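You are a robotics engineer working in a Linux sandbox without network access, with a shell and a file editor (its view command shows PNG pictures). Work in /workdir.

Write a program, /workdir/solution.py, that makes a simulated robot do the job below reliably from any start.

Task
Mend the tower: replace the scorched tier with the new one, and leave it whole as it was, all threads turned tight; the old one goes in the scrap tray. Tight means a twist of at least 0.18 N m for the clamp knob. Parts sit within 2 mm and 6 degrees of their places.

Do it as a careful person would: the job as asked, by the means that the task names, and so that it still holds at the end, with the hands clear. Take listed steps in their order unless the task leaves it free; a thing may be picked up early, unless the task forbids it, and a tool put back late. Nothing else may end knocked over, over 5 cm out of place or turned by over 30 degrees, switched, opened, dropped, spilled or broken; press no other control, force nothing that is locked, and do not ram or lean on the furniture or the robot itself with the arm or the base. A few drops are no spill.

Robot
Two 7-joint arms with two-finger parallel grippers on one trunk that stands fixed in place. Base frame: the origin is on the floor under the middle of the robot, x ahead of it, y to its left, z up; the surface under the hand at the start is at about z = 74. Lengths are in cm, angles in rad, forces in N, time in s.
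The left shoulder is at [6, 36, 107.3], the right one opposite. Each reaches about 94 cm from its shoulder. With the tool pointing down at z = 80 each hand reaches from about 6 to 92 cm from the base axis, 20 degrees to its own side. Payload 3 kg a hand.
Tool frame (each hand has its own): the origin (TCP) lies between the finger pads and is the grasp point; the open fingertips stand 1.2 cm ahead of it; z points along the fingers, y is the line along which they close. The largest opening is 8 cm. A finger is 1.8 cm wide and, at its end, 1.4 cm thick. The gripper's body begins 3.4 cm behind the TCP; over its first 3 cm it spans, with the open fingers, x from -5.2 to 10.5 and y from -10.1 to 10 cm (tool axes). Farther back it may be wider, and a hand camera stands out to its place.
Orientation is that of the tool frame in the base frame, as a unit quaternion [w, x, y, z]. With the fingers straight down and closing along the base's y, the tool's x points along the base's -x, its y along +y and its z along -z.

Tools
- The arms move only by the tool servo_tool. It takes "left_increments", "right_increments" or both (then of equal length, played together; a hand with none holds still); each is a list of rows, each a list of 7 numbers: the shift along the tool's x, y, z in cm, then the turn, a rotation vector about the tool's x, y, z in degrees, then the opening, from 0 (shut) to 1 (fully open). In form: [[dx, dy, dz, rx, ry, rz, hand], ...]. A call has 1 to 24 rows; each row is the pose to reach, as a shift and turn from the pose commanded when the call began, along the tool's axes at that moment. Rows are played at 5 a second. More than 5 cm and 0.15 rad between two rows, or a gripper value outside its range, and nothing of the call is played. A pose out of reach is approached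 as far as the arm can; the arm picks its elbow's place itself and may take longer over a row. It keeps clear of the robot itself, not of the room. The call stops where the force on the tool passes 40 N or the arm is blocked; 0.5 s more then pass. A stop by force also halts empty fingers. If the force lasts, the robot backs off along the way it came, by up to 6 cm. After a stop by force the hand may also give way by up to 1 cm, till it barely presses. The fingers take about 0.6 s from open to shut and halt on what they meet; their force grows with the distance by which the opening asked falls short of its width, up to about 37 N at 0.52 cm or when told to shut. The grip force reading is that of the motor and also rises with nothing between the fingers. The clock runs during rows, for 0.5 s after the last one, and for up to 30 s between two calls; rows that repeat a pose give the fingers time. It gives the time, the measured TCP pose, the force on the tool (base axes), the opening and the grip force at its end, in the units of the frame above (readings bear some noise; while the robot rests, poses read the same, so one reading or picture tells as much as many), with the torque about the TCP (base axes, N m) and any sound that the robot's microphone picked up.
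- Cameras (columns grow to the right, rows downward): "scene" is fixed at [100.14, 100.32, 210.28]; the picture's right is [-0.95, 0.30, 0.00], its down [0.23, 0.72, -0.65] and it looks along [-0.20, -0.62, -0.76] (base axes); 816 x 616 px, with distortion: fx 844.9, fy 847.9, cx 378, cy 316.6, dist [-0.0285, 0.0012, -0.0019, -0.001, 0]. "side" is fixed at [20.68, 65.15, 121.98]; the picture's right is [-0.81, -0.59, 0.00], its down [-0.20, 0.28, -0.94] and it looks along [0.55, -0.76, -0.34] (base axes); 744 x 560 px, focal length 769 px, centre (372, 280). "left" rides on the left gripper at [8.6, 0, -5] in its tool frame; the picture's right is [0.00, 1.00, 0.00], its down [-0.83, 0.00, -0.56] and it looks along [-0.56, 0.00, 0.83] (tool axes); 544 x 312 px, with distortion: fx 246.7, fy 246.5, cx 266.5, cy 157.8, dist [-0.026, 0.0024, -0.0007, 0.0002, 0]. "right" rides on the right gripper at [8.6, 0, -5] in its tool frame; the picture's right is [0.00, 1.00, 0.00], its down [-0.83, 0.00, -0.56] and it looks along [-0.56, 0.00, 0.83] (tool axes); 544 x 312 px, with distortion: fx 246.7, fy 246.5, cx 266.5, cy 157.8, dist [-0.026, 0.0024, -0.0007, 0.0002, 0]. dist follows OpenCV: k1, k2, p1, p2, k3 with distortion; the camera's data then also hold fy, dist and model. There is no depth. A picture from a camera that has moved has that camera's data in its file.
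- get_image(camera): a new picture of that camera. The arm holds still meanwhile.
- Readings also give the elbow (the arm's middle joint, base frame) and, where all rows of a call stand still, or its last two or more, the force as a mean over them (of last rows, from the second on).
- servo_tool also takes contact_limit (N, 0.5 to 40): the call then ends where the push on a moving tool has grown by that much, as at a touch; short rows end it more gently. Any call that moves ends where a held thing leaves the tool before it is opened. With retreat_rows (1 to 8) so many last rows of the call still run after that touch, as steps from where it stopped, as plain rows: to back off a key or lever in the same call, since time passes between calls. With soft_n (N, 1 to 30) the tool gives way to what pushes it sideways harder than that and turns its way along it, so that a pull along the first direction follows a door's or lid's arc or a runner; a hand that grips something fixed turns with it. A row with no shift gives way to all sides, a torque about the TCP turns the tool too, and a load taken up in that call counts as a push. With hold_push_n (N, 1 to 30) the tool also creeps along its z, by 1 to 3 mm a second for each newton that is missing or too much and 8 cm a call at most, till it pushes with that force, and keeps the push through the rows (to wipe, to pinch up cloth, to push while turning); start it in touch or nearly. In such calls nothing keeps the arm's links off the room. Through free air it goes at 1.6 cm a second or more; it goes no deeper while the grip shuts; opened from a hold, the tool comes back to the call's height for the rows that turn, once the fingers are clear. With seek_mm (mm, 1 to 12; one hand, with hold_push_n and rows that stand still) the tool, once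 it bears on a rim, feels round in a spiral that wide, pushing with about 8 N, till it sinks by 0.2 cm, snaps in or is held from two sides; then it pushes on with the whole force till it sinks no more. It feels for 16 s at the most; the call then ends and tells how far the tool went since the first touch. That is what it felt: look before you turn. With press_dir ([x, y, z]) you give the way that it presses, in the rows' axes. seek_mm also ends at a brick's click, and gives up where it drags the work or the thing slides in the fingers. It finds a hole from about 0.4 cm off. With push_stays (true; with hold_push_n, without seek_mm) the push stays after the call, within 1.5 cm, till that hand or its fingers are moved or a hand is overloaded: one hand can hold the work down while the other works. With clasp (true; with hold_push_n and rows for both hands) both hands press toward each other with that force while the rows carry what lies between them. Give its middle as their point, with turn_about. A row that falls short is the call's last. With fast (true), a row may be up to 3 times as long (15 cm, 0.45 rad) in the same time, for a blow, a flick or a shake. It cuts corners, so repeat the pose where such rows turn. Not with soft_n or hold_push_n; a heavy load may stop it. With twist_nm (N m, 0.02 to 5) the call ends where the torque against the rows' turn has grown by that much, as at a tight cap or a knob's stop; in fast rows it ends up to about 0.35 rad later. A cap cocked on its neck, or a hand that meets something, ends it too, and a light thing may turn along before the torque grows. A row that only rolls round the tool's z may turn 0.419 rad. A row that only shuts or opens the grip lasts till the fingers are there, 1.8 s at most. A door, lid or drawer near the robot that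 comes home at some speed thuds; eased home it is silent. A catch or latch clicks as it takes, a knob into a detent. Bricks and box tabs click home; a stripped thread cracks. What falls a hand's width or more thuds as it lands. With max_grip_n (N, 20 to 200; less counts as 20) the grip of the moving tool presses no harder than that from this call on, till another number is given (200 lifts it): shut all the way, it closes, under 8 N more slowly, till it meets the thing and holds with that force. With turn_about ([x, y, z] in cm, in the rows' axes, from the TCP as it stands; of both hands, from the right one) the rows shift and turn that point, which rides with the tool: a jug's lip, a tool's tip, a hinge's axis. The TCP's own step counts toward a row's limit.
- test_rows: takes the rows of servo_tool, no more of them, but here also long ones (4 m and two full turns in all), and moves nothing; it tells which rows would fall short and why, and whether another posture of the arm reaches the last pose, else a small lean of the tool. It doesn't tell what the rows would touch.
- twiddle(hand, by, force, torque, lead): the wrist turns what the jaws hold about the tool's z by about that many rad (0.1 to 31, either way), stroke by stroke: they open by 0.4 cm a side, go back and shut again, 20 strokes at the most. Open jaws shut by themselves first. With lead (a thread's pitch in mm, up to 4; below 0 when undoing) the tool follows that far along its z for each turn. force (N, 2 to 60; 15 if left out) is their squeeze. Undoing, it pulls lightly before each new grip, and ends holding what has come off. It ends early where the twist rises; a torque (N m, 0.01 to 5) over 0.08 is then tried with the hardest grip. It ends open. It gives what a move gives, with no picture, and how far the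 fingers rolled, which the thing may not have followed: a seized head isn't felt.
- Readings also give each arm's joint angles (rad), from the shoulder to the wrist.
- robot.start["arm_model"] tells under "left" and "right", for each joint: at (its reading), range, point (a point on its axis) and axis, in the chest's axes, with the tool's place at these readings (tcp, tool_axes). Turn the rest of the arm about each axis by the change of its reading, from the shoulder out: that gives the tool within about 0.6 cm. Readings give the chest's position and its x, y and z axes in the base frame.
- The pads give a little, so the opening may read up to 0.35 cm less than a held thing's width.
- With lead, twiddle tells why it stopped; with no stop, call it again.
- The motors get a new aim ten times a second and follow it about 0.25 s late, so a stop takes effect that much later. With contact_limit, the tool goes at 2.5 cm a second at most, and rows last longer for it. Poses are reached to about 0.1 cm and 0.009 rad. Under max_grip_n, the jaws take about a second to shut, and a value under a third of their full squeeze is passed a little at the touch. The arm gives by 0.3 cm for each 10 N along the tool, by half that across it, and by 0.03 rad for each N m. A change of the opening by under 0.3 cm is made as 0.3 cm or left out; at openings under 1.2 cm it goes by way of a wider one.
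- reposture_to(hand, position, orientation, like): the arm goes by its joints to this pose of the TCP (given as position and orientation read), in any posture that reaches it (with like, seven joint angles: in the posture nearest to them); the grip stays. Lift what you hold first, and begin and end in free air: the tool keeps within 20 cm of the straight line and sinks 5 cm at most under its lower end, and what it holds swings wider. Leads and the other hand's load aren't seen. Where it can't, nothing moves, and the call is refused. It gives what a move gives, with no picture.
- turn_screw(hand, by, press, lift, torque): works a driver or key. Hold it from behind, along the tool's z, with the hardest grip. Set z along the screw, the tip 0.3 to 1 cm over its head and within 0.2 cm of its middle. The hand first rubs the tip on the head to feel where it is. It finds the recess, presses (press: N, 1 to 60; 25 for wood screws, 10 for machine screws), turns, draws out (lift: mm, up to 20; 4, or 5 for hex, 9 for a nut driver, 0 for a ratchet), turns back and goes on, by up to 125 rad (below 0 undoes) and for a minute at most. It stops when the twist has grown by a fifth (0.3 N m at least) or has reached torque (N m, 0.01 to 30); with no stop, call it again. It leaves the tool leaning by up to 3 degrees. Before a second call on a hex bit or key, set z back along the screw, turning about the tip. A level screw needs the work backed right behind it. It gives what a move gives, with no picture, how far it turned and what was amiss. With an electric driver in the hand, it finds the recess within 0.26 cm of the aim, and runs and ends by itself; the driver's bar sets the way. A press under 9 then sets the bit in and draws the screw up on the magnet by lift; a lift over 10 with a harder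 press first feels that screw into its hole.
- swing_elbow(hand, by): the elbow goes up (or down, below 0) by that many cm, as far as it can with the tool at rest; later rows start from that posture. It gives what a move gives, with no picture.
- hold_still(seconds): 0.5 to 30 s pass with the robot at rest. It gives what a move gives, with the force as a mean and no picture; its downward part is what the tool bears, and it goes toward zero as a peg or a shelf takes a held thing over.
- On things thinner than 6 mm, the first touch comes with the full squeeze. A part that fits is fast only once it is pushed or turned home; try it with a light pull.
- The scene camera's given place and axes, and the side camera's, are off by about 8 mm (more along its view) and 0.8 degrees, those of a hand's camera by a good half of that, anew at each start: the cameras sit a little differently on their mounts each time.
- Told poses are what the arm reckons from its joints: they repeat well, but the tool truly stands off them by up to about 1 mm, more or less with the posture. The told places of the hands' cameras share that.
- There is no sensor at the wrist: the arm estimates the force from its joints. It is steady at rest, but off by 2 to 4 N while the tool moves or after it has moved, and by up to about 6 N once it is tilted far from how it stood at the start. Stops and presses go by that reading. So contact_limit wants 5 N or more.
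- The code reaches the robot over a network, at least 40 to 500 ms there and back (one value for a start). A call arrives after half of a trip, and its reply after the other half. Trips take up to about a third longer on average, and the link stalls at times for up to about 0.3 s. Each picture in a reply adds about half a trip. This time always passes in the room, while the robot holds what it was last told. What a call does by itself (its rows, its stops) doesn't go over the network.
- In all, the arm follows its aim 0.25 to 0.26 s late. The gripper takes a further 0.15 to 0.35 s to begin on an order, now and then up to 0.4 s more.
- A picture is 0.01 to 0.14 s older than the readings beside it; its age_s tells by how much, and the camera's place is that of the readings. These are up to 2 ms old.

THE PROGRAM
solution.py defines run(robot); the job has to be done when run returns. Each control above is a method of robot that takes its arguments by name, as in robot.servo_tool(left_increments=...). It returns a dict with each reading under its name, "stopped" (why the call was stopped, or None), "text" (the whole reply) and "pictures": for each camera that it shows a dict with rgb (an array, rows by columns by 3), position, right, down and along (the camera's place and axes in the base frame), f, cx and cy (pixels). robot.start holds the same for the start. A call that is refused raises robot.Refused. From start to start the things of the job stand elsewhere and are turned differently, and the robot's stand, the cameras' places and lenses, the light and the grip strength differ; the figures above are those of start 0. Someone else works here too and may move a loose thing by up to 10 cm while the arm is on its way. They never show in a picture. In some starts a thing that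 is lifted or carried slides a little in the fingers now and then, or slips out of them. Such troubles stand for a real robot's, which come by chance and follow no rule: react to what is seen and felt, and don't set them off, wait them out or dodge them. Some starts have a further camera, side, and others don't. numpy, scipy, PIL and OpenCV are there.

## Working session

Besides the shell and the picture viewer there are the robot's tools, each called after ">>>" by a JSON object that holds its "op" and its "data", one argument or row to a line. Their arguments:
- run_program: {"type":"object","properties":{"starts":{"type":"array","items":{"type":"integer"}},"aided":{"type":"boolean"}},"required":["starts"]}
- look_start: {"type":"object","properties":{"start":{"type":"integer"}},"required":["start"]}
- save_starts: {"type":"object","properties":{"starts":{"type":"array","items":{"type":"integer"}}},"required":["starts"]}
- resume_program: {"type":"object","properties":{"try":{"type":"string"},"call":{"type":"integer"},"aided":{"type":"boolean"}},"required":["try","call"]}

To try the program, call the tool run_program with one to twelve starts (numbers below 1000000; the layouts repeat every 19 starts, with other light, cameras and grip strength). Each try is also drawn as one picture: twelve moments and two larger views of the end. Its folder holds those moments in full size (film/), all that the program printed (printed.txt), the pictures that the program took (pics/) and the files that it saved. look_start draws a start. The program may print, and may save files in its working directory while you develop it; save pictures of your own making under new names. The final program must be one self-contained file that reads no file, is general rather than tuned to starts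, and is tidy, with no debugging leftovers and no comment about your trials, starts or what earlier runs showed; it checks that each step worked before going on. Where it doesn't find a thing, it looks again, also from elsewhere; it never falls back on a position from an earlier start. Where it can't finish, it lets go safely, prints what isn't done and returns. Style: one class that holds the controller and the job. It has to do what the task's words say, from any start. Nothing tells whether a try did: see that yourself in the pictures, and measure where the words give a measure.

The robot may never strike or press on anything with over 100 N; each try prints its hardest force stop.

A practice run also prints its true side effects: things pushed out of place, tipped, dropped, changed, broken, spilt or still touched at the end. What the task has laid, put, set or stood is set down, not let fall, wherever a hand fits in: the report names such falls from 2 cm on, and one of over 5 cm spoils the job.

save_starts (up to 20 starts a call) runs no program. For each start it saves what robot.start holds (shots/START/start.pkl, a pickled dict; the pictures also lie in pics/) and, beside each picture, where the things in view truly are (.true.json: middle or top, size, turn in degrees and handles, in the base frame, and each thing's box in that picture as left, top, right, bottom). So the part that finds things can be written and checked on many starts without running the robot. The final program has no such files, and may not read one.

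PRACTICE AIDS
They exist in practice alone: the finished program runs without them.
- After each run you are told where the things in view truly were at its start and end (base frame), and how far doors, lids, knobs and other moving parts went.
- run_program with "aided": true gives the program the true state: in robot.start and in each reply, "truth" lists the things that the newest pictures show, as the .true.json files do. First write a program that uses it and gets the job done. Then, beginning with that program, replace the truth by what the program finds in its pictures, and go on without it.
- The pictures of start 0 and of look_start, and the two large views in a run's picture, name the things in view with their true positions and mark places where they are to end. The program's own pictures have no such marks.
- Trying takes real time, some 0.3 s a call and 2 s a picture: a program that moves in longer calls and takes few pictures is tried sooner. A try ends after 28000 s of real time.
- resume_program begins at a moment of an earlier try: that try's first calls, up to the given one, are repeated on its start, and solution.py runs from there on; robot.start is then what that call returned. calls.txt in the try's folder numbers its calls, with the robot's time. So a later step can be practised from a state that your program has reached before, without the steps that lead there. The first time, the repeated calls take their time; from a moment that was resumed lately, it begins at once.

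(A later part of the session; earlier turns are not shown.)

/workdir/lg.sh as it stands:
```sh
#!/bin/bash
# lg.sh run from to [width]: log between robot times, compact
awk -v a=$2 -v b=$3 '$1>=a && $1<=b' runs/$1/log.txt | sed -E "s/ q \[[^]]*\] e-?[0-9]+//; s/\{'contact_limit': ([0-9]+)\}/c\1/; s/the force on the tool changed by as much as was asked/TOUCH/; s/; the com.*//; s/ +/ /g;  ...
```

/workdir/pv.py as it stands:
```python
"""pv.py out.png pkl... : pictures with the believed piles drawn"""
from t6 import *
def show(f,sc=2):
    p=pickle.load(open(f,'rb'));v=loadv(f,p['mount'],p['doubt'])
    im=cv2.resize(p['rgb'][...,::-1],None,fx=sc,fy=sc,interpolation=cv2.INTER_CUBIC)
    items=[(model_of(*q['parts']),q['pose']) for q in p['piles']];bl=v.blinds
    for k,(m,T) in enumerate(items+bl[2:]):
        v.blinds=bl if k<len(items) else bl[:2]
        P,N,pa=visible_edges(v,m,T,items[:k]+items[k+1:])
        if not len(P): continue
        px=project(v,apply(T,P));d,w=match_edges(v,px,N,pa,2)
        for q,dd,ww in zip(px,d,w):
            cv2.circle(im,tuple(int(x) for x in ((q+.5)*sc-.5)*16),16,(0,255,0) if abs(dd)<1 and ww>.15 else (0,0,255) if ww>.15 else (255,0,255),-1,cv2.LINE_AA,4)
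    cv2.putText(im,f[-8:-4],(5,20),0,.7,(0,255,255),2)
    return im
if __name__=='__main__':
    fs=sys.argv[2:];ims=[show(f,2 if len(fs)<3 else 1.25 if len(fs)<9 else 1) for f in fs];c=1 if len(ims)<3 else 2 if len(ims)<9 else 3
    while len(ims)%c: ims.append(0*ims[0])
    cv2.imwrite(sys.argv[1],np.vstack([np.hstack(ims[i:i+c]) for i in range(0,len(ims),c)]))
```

```bash
cd /workdir && for s in 43 48 49; do grep -A7 "twidd" runs/024_start$s/log.txt | tail -9 | sed -E "s/ q \[[^]]*\] e-?[0-9]+//" | cut -c1-170; done; python3 pv.py v/a.png runs/024_start45/v01[5-7].pkl runs/024_start45/v019.pkl runs/024_start47/v020.pkl runs/024_start45/v070.pkl; ./lg.sh 024_start45 160 300 200 | grep -v "#" | head -40
```

```text
  724    #361 twidd l 0 {'by': 8.0, 'force': 20, 'torque': 0.26, 'lead': 1.0} [65.69, 2.23, 88.96] F [0.9, -0.9, -1.1] T0.10 o 4.5 the twist at the wrist rose to the torq
  737    #362 twidd l 0 {'by': 8.0, 'force': 20, 'torque': 0.26, 'lead': 1.0} [65.67, 2.18, 88.98] F [1.3, -2.1, -0.7] T0.01 o 4.52 the twist at the wrist rose to the tor
  739    #363 servo l 10  [65.68, 2.17, 88.93] F [1.0, -2.2, -1.3] T-0.20 o 4.52  
  741    #364 servo l 1  [65.69, 2.19, 88.9] F [-0.9, -1.6, 0.0] T-0.21 o 2.88  
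  743    #365 servo l 9  [65.6, 2.08, 88.81] F [-3.2, -1.6, 3.0] T0.22 o 2.9  
  745    #366 servo l 1  [65.61, 2.08, 88.81] F [0.2, -1.6, -1.5] T-0.10 o 4.68  
  747    #367 servo l 6  [65.64, 2.17, 99.09] F [0.0, -1.3, -4.6] T-0.05 o 4.68  
  748    #368 repos l 0  [65.6, 2.11, 99.15] F [0.7, -2.3, -2.9] T-0.10 o 4.68  
  749    #369 servo l 1  [65.59, 2.22, 101.47] F [0.4, 0.0, -1.3] T-0.01 o 4.68  
  573    #279 twidd l 0 {'by': 8.0, 'force': 20, 'torque': 0.26, 'lead': 1.0} [63.09, 11.4, 88.84] F [-1.1, 0.4, 0.5] T-0.05 o 4.5 the twist at the wrist rose to the torq
  587    #280 twidd l 0 {'by': 8.0, 'force': 20, 'torque': 0.26, 'lead': 1.0} [63.08, 11.4, 88.85] F [-0.5, -0.5, -0.3] T-0.04 o 4.5 the twist at the wrist rose to the to
  589    #281 servo l 9  [63.06, 11.4, 88.89] F [-1.1, 0.6, 0.0] T0.07 o 4.5  
  591    #282 servo l 1  [63.07, 11.41, 88.88] F [0.9, 0.1, 0.5] T0.06 o 2.84  
  593    #283 servo l 9  [63.08, 11.42, 88.83] F [-3.0, -2.0, 2.0] T0.67 o 2.88  
  595    #284 servo l 1  [63.06, 11.43, 88.83] F [-0.4, -1.5, -1.2] T0.03 o 4.68  
  597    #285 servo l 6  [63.08, 11.38, 99.15] F [-0.1, -0.4, -0.8] T-0.04 o 4.68  
  599    #286 repos l 0  [63.07, 11.34, 99.13] F [-1.5, -0.7, -0.4] T0.03 o 4.68  
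  600    #287 servo l 1  [63.12, 11.45, 101.65] F [-0.6, -0.9, -0.9] T0.00 o 4.68  
  670    #321 twidd l 0 {'by': 8.0, 'force': 20, 'torque': 0.26, 'lead': 1.0} [62.62, 12.34, 88.77] F [0.5, 1.9, -0.4] T0.02 o 4.5 the twist at the wrist rose to the torq
  684    #322 twidd l 0 {'by': 8.0, 'force': 20, 'torque': 0.26, 'lead': 1.0} [62.62, 12.37, 88.78] F [-0.5, 1.0, -0.1] T0.07 o 4.5 the twist at the wrist rose to the tor
  686    #323 servo l 4  [62.62, 12.36, 88.87] F [0.2, -0.7, -0.3] T0.07 o 4.5  
  687    #324 servo l 1  [62.62, 12.36, 88.87] F [1.2, -0.8, 0.0] T0.08 o 2.89  
  689    #325 servo l 9  [62.6, 12.32, 88.81] F [-2.5, -0.8, 2.6] T0.18 o 2.87  
  691    #326 servo l 1  [62.57, 12.43, 88.62] F [-0.3, 0.8, 0.5] T-0.05 o 4.67  
  693    #327 servo l 6  [62.59, 12.36, 99.14] F [0.2, 1.6, -0.7] T-0.06 o 4.67  
  694    #328 repos l 0  [62.58, 12.35, 99.17] F [0.4, 0.9, -0.4] T-0.20 o 4.67  
  695    #329 servo l 1  [62.62, 12.34, 101.58] F [0.0, 0.3, -1.0] T-0.06 o 4.67  
 173 look v018 [60. 4. 87. -1. 90.] | foot [-0.08 -0.15 -0.01] y-0 n221 s0.77 e1.17; lid [-0.13 -0.04 -0.13] y-0 tilt160/19 n61 s0.93 e1.22
 178 look v019 [65. 4. 87. -101. 90.] | foot [-0.08 -0.15 -0.01] y-0 n317 s0.88 e1.21; tray [-0.11 -0.1 -0.1 ] y-1 n23 s0.91 e1.52; knob [-0.15 -0.04 -0. ] y45 n23 s0.65 e2.13; lid [-0.13 -0.04 -0.13]
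 179 look v020 [61. 5. 82. -101. 90.] | foot [-0.08 -0.15 -0.01] y-0 n229 s0.88 e1.21; lid [-0.13 -0.04 -0.13] y-0 tilt160/19 n55 s0.65 e1.21
 181 look v021 [69. 3. 82. -101. 90.] | foot [-0.08 -0.15 -0.01] y-0 n166 s0.80 e1.22; tray [-0.11 -0.1 -0.1 ] y-1 n22 s0.95 e1.43; knob [-0.15 -0.04 -0. ] y45 n16 s0.81 e2.29; lid [-0.13 -0.04 -0.13]
 188 look v022 [70. 2. 82. 159. 90.] | foot [-0.08 -0.15 -0.01] y-0 n179 s0.85 e1.16; tray [-0.11 -0.1 -0.1 ] y-1 n61 s0.74 e1.28; new [-0.16 0.26 0.05] y0 n116 s0.82 e1.27; lid [-0.13 -0.04 -0.13] y-
 188 calibrated [0.13 -0.21 -0.1 ] [0.03 -0. -0.28] lid [-0.19 -0.03 0.01] y0 tilt161/19
 192 look v023 [67. -2. 85. 109. 54.] | foot [-0.07 0.14 -0.01] y0 n192 s0.76 e0.14*; lid [-0.16 0.13 -0.26] y-0 tilt159/19 n44 s0.93 e0.17*
 194 look v024 [66. 1. 80. 109. 53.] | foot [0.02 0.09 -0.01] y-1 n178 s0.72 e0.12*; lid [-0.08 0.04 0.05] y0 tilt160/19 n72 s0.93 e0.13*
 200 look v025 [65. 4. 80. 109. 53.] | HOLD n41 s0.95 d[0.03 -0.02 -0.01] r[-0.2 1.2 -0.2] lid [-0.05 0.11 -0.01] y0 tilt160/20; foot [-0.09 -0.01 -0. ] y0 n198 s0.77 e0.11*
 202 look v026 [58. -3. 78. 120. 73.] | HOLD n42 s0.95 d[0.01 -0.02 -0.06] r[-0.3 0.9 -0.3] lid [-0.1 0.09 -0.03] y0 tilt179/1; foot [-0.09 -0.01 -0. ] y0 n36 s0.61 e0.20
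 206 lowered gap 0.02 lid [-0.01 0.15 -0.03] y0 tilt179/1
 209 look v027 [60. -6. 86. 120. 72.] | foot [-0.09 -0.01 -0. ] y0 n147 s0.71 e0.15; tray [-0.11 -0.1 -0.1 ] y-1 n37 s1.00 e0.33; new [0.07 0.09 0.05] y0 n50 s0.68 e0.23*; lid [-0.21 0.15 0.05] y-0 ti
 209 pick lid left [57.79 -2.95 75.8 29.75 36. ] tilt -90
 225 look v028 [50. -7. 82. 30. 36.] | foot [-0.09 -0.01 -0. ] y0 n148 s0.87 e0.18; tray [-0.11 -0.1 -0.1 ] y-1 n47 s1.00 e0.29; new [-0.14 0.07 0.05] y0 n174 s0.80 e0.19*; lid [-0.08 0.11 0.05] y0 ti
 227 look v029 [55. -5. 78. 30. 36.] | foot [-0.09 -0.01 -0. ] y0 n167 s0.83 e0.16; tray [-0.11 -0.1 -0.1 ] y-1 n37 s0.92 e0.40; new [-0.09 0.06 0.05] y-0 n65 s0.91 e0.17*; lid [-0.08 0.11 0.05] y0 ti
 235 look v030 [58. -3. 79. 30. 36.] | HOLD n25 s1.00 d[-0.21 0.06 0.22] r[-0.1 0.4 0. ] lid [-0.05 0.01 -0.03] y-0 tilt179/0; foot [0.09 -0.02 -0. ] y-0 n268 s0.76 e0.14*; tray [0.1 -0.05 -0.1 ] y0 n
 244 look v031 [53. -6. 79. 15. 126.] | HOLD n25 s0.84 d[-0.06 0.02 0.47] r[-1.3 -1. 1.3] lid [-0.01 0.04 0.03] y-0 tilt89/90
 247 lowered gap 0.03 lid [-0.01 -0.01 0.03] y-2 tilt89/90
 250 look v032 [59. -4. 85. 15. 126.] | lid [-0.2 -0.12 -0. ] y7 tilt89/90 n73 s0.88 e0.23*
 250 pick lid left [50.74 -6.42 76.72 375.67 36. ] tilt 0
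 256 look v033 [43. -9. 83. 15. 36.] | foot [0.09 -0.02 -0. ] y-0 n80 s0.88 e0.24; new [-0.06 0.06 0.05] y-0 n83 s0.90 e0.23; lid [-0.2 -0.12 -0. ] y7 tilt89/90 n89 s0.64 e0.16
 257 look v034 [45. -3. 79. 16. 36.] | foot [0.09 -0.02 -0. ] y-0 n35 s0.83 e0.26; new [-0.06 0.06 0.05] y-0 n49 s0.98 e0.25; lid [-0.2 -0.12 -0. ] y7 tilt89/90 n86 s0.56 e0.15
 259 look v035 [47. -12. 79. 16. 36.] | foot [0.09 -0.02 -0. ] y-0 n51 s0.92 e0.37; new [-0.06 0.06 0.05] y-0 n49 s0.96 e0.22; lid [-0.12 -0.11 -0. ] y4 tilt90/90 n85 s0.71 e0.14*
 262 look v036 [47. -7. 79. 14. 36.] | foot [0.09 -0.02 -0. ] y-0 n86 s0.74 e0.21; new [-0.06 0.06 0.05] y-0 n79 s0.91 e0.21; lid [-0.12 -0.11 -0. ] y4 tilt90/90 n77 s0.62 e0.15
 268 look v037 [51. -6. 80. 13. 36.] | HOLD n29 s0.93 d[-0.35 -0.01 0.51] r[0.3 1.2 -0.4] SLID lid [0.16 0.12 -0.61] y34 tilt91/90; foot [0.14 -0.07 -0.01] y-0 n164 s0.83 e0.18*; new [-0.09 0.05 0.05]
 275 look v038 [52. -6. 78. 15. 127.] | HOLD n46 s0.41 d[0.73 0.01 -0.22] r[-1.1 0.1 0.9] lid [-0.59 -0.09 -0.19] y-0 tilt0/179
 278 lowered gap -0.06 lid [-0.56 -0.12 -0.11] y0 tilt0/179
 282 look v039 [59. -4. 84. 15. 127.] | lid [-0.23 -0.05 -0.05] y1 tilt0/179 n93 s0.71 e0.23*
 282 plan charger left (90, 2.1) from 14 to spot [64. -3.] 45
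 282 pick charger left [66.34 12.23 85.29 13.62 90. ] tilt 0
 286 look v040 [66. 12. 96. 13. 90.] | foot [-0.04 -0.12 -0.01] y-1 n341 s0.94 e0.14*; tray [0.1 -0.05 -0.1 ] y0 n41 s0.95 e0.31; new [-0.09 0.05 0.05] y-0 n177 s0.89 e0.24; lid [-0.23 -0.05 -0.05] y1
 288 look v041 [66. 12. 90. 13. 90.] | foot [-0.06 -0.09 -0.01] y-0 n422 s0.81 e0.13*; new [-0.09 0.05 0.05] y-0 n24 s1.00 e0.38; lid [-0.23 -0.05 -0.05] y1 tilt0/179 n31 s1.00 e0.31
 295 look v042 [66. 12. 91. 14. 90.] | HOLD n161 s0.87 d[-0.08 0.04 0.13] r[0.3 -1.1 0.2] char [-0.06 0.05 6.11] y-0; foot [-0.06 -0.1 -0.01] y0 n326 s0.81 e0.13*; tray [0.1 -0.05 -0.1 ] y0 n23 s0.65 
 295 plan charger left (90, 2.1) from 14 to spot [64. -3.] 45
 299 look v043 [64. -3. 79. 45. 90.] | HOLD n166 s0.87 d[-0.23 0.02 0.11] r[0.1 -1.5 0.2] char [-2.17 -15.16 -6.71] y31; foot [-0.06 -0.1 -0.01] y0 n34 s0.82 e0.17; tray [0.1 -0.05 -0.1 ] y0 n39 s0.10
```

View /workdir/v/a.png

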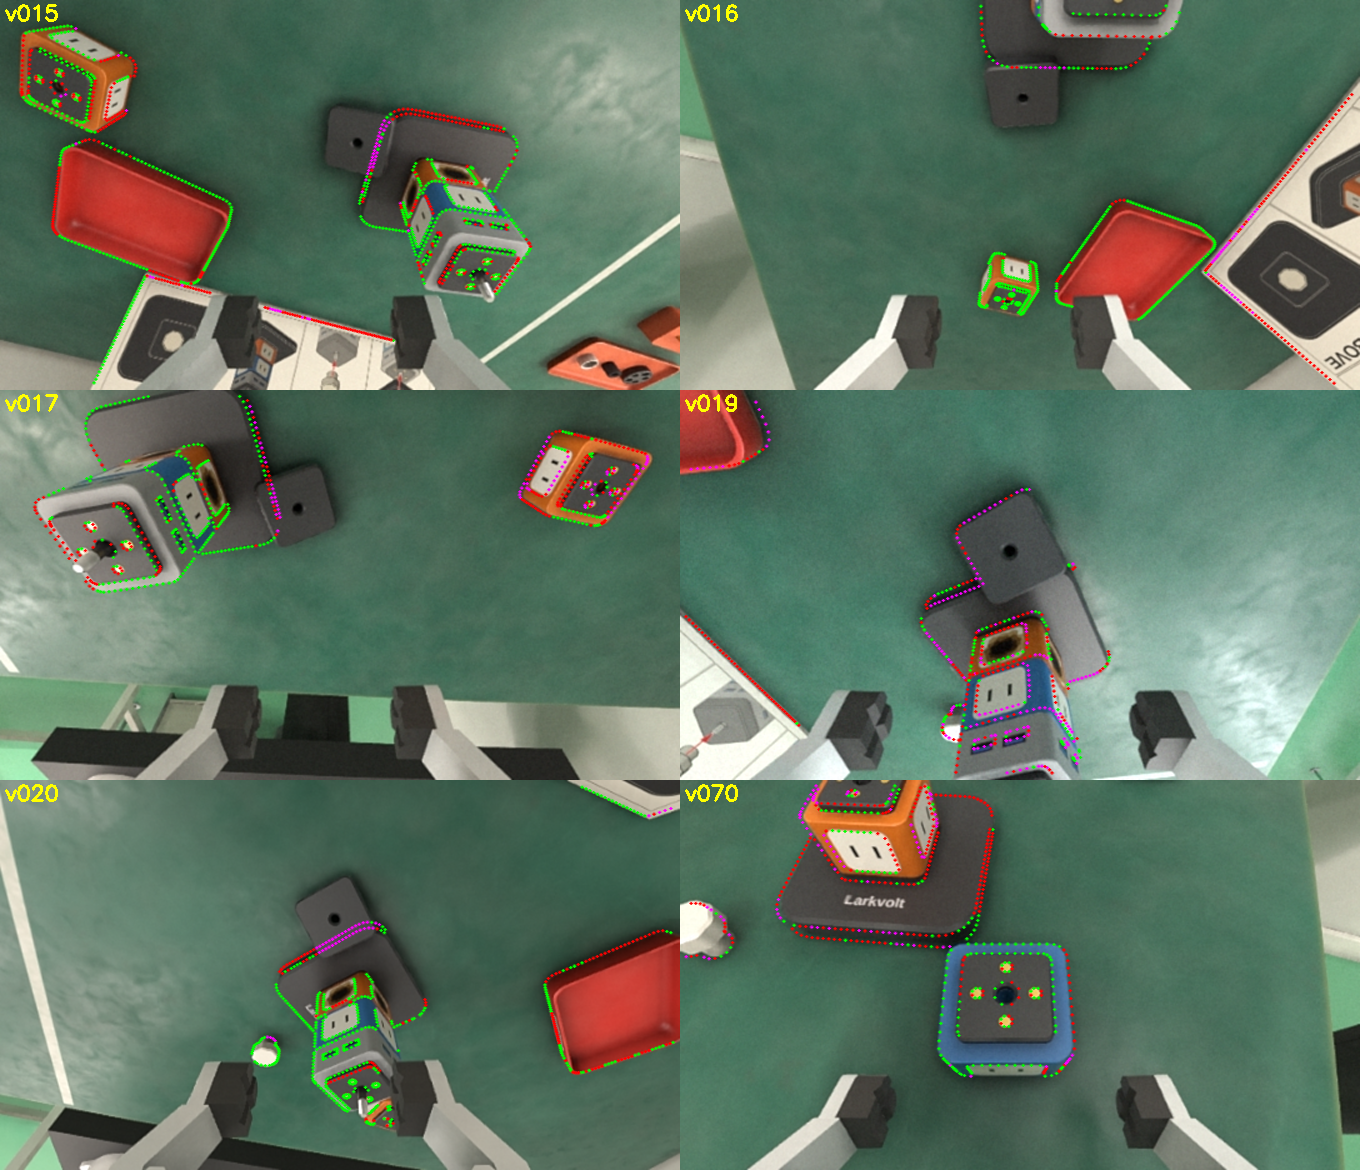

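```bash
cd /workdir && mkdir -p /tmp/c && python3 crop.py /tmp/c/a.png lid 10 'runs/024_start45/v0[4-9]*.pkl' 'runs/024_start45/v039.pkl' && python3 crop.py /tmp/c/b.png lid 5 'runs/024_start45/v03[2-6].pkl' && python3 crop.py /tmp/c/c.png socket 5 'runs/024_start43/v05[2-9].pkl' 'runs/024_start43/v06[0-6].pkl' && python3 crop.py /tmp/c/d.png lid 5 'runs/024_start4[789]/v0[3-9]*.pkl' && python3 -c "
import cv2,numpy as np
im=np.vstack([cv2.imread('/tmp/c/%s.png'%k) for k in 'abcd']);cv2.imwrite('v/a.png',(255*(im/255)**.7).astype('uint8'))"
```

```text
(no output)
```

View /workdir/v/a.png

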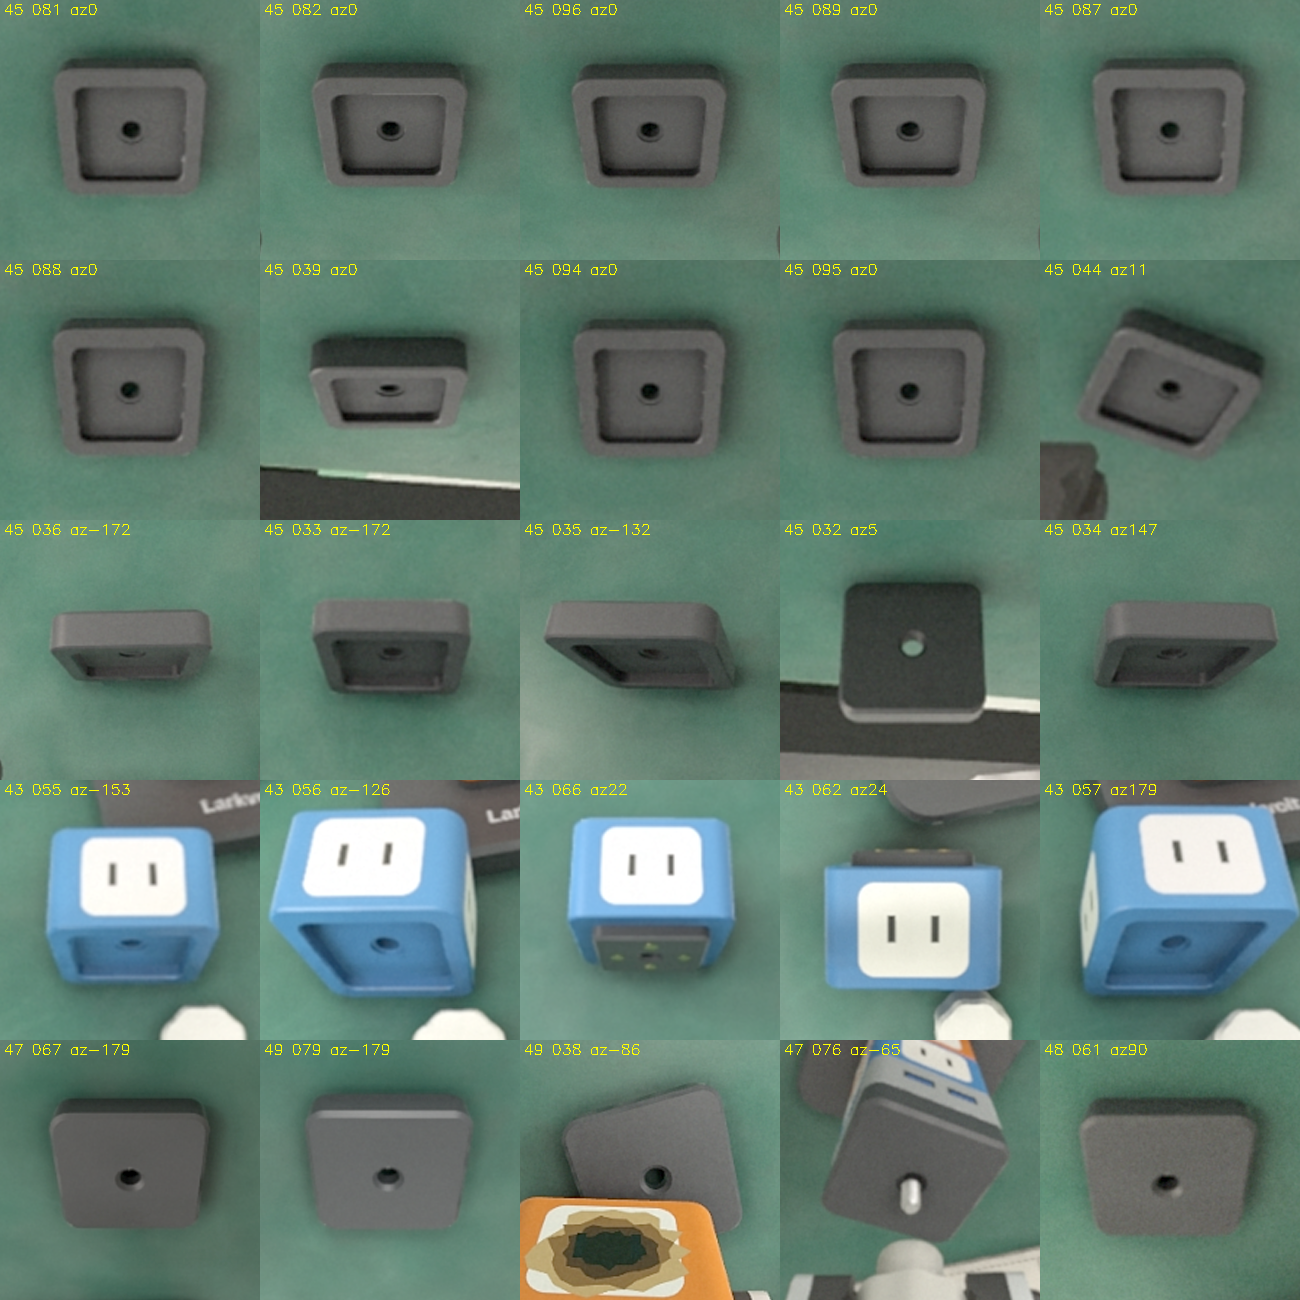

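```bash
cd /workdir && awk '$1>=255 && $1<=275' mk/3_1/log.txt | cut -c1-200; awk '$1>=236 && $1<=253' mk/5_1/log.txt | cut -c1-260;  ./lg.sh 024_start43 352 440 210 | grep -v "#"
```

```text
  256    #140 servo l 2  [43.18, -22.7, 81.94] F [0, 0, 0] T0.00 o 8.0 q [1.2, 1.2, 0.1, 1.0, -0.9, 1.6, -0.8] e6  
  257    #141 servo l 4  [46.83, -19.02, 78.95] F [0, 0, 0] T0.00 o 8.0 q [1.1, 1.1, 0.1, 1.2, -1.0, 1.5, -0.8] e7  
  258   look v041 [ 47. -19.  79.  45.  30.] | foot [ 0.02  0.   -0.  ] y-0 n175 s1.00 e0.16*; tray [ 0. -0. -0.] y-0 n41 s1.00 e0.19; new [ 0.01 -0.   -0.  ] y0 n193 s1.00 e0.12*; lid [ 0.05  0.03 -0
  259    #143 servo l 2 {'contact_limit': 12} [49.59, -16.25, 76.7] F [0, 0, 0] T0.00 o 8.0 q [1.1, 1.1, 0.0, 1.2, -1.0, 1.4, -0.7] e7  
  260    #144 servo l 1  [49.59, -16.25, 76.7] F [0, 0, 0] T0.00 o 5.37 q [1.1, 1.1, 0.0, 1.2, -1.0, 1.4, -0.7] e7  
  261    #145 servo l 4  [49.59, -16.25, 78.2] F [0, 0, 0] T0.00 o 4.62 q [1.1, 1.1, 0.0, 1.2, -1.0, 1.4, -0.8] e8 the held thing left the tool 
  261 MISHAP the new part slipped out of the left hand
  261 STEP call 145 ['fo'] ['knob', 'lid', 'charger', 'socket', 'scorched'] cpu 31 real 30
  262    #146 servo l 1  [49.59, -16.25, 78.2] F [0, 0, 0] T0.00 o 6.42 q [1.1, 1.1, 0.0, 1.2, -1.0, 1.4, -0.8] e8  
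  264    #147 servo l 6  [43.18, -22.71, 83.44] F [0, 0, 0] T0.00 o 6.42 q [1.2, 1.1, 0.1, 1.0, -0.9, 1.6, -0.8] e6  
  269    #148 servo l 23  [50.3, -15.55, 94.0] F [0, 0, 0] T0.00 o 6.42 q [0.9, 0.5, -0.0, 1.7, 0.0, 0.9, 0.9] e18  
  274    #150 servo l 16  [50.29, -15.54, 94.0] F [0, 0, 0] T0.00 o 6.42 q [0.7, 0.5, 0.2, 1.7, -0.2, 1.0, -0.7] e20  
  239    #114 servo l 24  [58.98, 27.3, 78.7] F [0, 0, 0] T0.00 o 5.37 q [0.4, 0.6, -0.2, 2.1, 0.2, 0.7, -0.1] e29  
  243    #115 servo l 16  [60.19, 27.12, 78.25] F [0, 0, 0] T0.00 o 5.37 q [-0.3, 0.6, 0.4, 2.1, 0.1, 0.5, -2.0] e40  
  245    #116 repos l 0  [60.19, 27.15, 78.3] F [0, 0, 0] T0.00 o 5.37 q [0.0, 0.5, 0.1, 2.1, 0.4, 0.6, -2.2] e35  
  248    #117 servo l 12  [61.02, 27.0, 78.25] F [0, 0, 0] T0.00 o 5.37 q [-0.0, 0.8, 0.2, 1.6, -0.0, 1.4, -3.0] e35  
  249   look v034 [ 61.  27.  78.   0. 126.] | HOLD n76 s0.51 d[ 1.15 -0.   -0.83] r[-0.1  7.   0.4] SLID lid [ 0.07  0.   -0.47] y0 tilt8/2; knob [ 0.12  0.1  -0.  ] y-0 n37 s0.78 e0.56
  250    #119 servo l 2  [61.15, 27.0, 77.49] F [0, 0, 0] T0.00 o 5.37 q [-0.0, 1.0, 0.2, 1.4, -0.0, 1.6, -3.0] e35  
  252    #120 servo l 5 {'contact_limit': 7} [61.15, 27.0, 75.57] F [0, 0, 0] T0.00 o 5.37 q [-0.0, 1.0, 0.2, 1.4, -0.0, 1.6, -3.0] e35  
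  252   lowered gap -0.12 lid [ 0.   -0.01 -0.48] y0 tilt0/7
  253    #121 servo l 1  [61.15, 27.0, 75.57] F [0, 0, 0] T0.00 o 7.17 q [-0.0, 1.0, 0.2, 1.4, -0.0, 1.6, -3.0] e35  
 354 identify v054 ['foot [0.07 0.01 -0.01] y0 e0.1', 'leaf [0.22 0.09 -0.05] y1 e0.2', 'tray [0.01 0.02 -0.1 ] y0 e0.2', 'knob [0.13 -0.11 0. ] y-24 e0.2', 'lid [0.06 -0.06 0.05] y-0 e0.2', 'char [0.17 0.03 0.
 354 pick socket right [57.22 9.58 76.7 -21.06 36. ] tilt 0
 373 look v055 [49. 13. 83. -21. 36.] | foot [0.07 0.01 -0.01] y0 n167 s0.86 e0.17; knob [0.14 -0.09 0. ] y-23 n38 s1.00 e0.15*; lid [0.06 -0.06 0.05] y-0 n83 s0.92 e0.21; char [0.17 0.03 0.05] y-0 n188 s0.89 e
 374 look v056 [47. 9. 79. -21. 36.] | foot [0.07 0.01 -0.01] y0 n72 s0.90 e0.18; knob [0.19 -0.03 -0. ] y-22 n38 s1.00 e0.14*; lid [0.06 -0.06 0.05] y-0 n17 s1.00 e0.31; char [0.2 0.03 0.05] y-0 n241 s0.84 e0.
 376 look v057 [50. 17. 79. -21. 36.] | foot [0.07 0.01 -0.01] y0 n54 s0.81 e0.20; knob [0.19 -0.08 -0. ] y-21 n38 s0.97 e0.15*; sock [-0.48 0.08 -0. ] y26 tilt89/90 n202 s0.44 e0.14
 376 MISHAP the socket part cannot be made out
 390 identify v060 ['foot [0.07 0.01 -0.01] y0 e0.2', 'leaf [0.22 0.09 -0.05] y1 e0.2', 'tray [0.01 0.02 -0.1 ] y0 e0.2', 'knob [0.19 -0.08 -0. ] y-21 e0.1', 'lid [0.06 -0.06 0.05] y-0 e0.2', 'char [0.2 0.03 0.
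 390 pick socket right [57.5 9.55 77.19 339.14 58.25] tilt 90
 408 look v061 [52. 12. 86. -21. 58.] | foot [0.13 0.07 -0.01] y1 n129 s0.83 e0.15*; knob [0.19 -0.08 -0. ] y-21 n38 s0.89 e0.16; lid [0.06 -0.06 0.05] y-0 n35 s0.97 e0.21; char [0.21 0.03 0.05] y0 n220 s0.92 e
 409 look v062 [55. 10. 81. -21. 58.] | foot [0.12 0.05 -0.01] y1 n98 s0.80 e0.13*; knob [0.12 -0.08 -0. ] y-21 n33 s0.97 e0.16*; lid [0. 0. 0.05] y0 n40 s0.97 e0.17*; char [0.21 0.03 0.05] y0 n61 s0.95 e0.18; 
 415 look v063 [58. 10. 80. -21. 58.] | HOLD n121 s0.86 d[-0.05 -0.03 0.08] r[-0.6 0. -0.3] sock [0.13 -0.02 -0.01] y-44 tilt90/90; foot [0.12 0.08 -0.01] y0 n178 s0.72 e0.12*; lid [0.01 -0.02 0.05] y-0 n59 s1.
 420 look v064 [58. -21. 80. -150. 58.] | HOLD n125 s0.88 d[-0.2 -0.02 0.02] r[-0.1 0.3 0.2] sock [-0.14 -0.08 0.05] y-19 tilt89/90; char [0.17 0.02 0.05] y0 n94 s0.54 e0.18
 424 lowered gap 0.03 sock [-0.12 -0.07 0.03] y-19 tilt89/90
 427 look v065 [63. -18. 86. -150. 58.] | foot [0.12 0.08 -0.01] y0 n31 s0.97 e0.26; char [-0.08 -0.06 0.05] y-0 n204 s0.93 e0.16*; sock [0.01 -0.05 -0. ] y22 tilt90/90 n106 s0.92 e0.13*
 427 pick socket left [58.21 -20.85 76.7 29.76 36. ] tilt 0
 438 look v066 [51. -25. 83. 30. 36.] | foot [0.12 0.08 -0.01] y0 n110 s0.99 e0.22; tray [0.01 0.02 -0.1 ] y0 n37 s0.97 e0.39; char [0.15 0.13 0.05] y0 n220 s0.89 e0.17*; sock [0.19 0.07 -0. ] y22 tilt89/90 n17
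 440 look v067 [55. -22. 79. 30. 36.] | foot [0.12 0.08 -0.01] y0 n96 s0.96 e0.20; tray [0.01 0.02 -0.1 ] y0 n45 s0.87 e0.28; char [0.2 0.09 0.05] y-1 n184 s0.73 e0.15*; sock [0.2 0.03 -0. ] y22 tilt90/90 n120 
```

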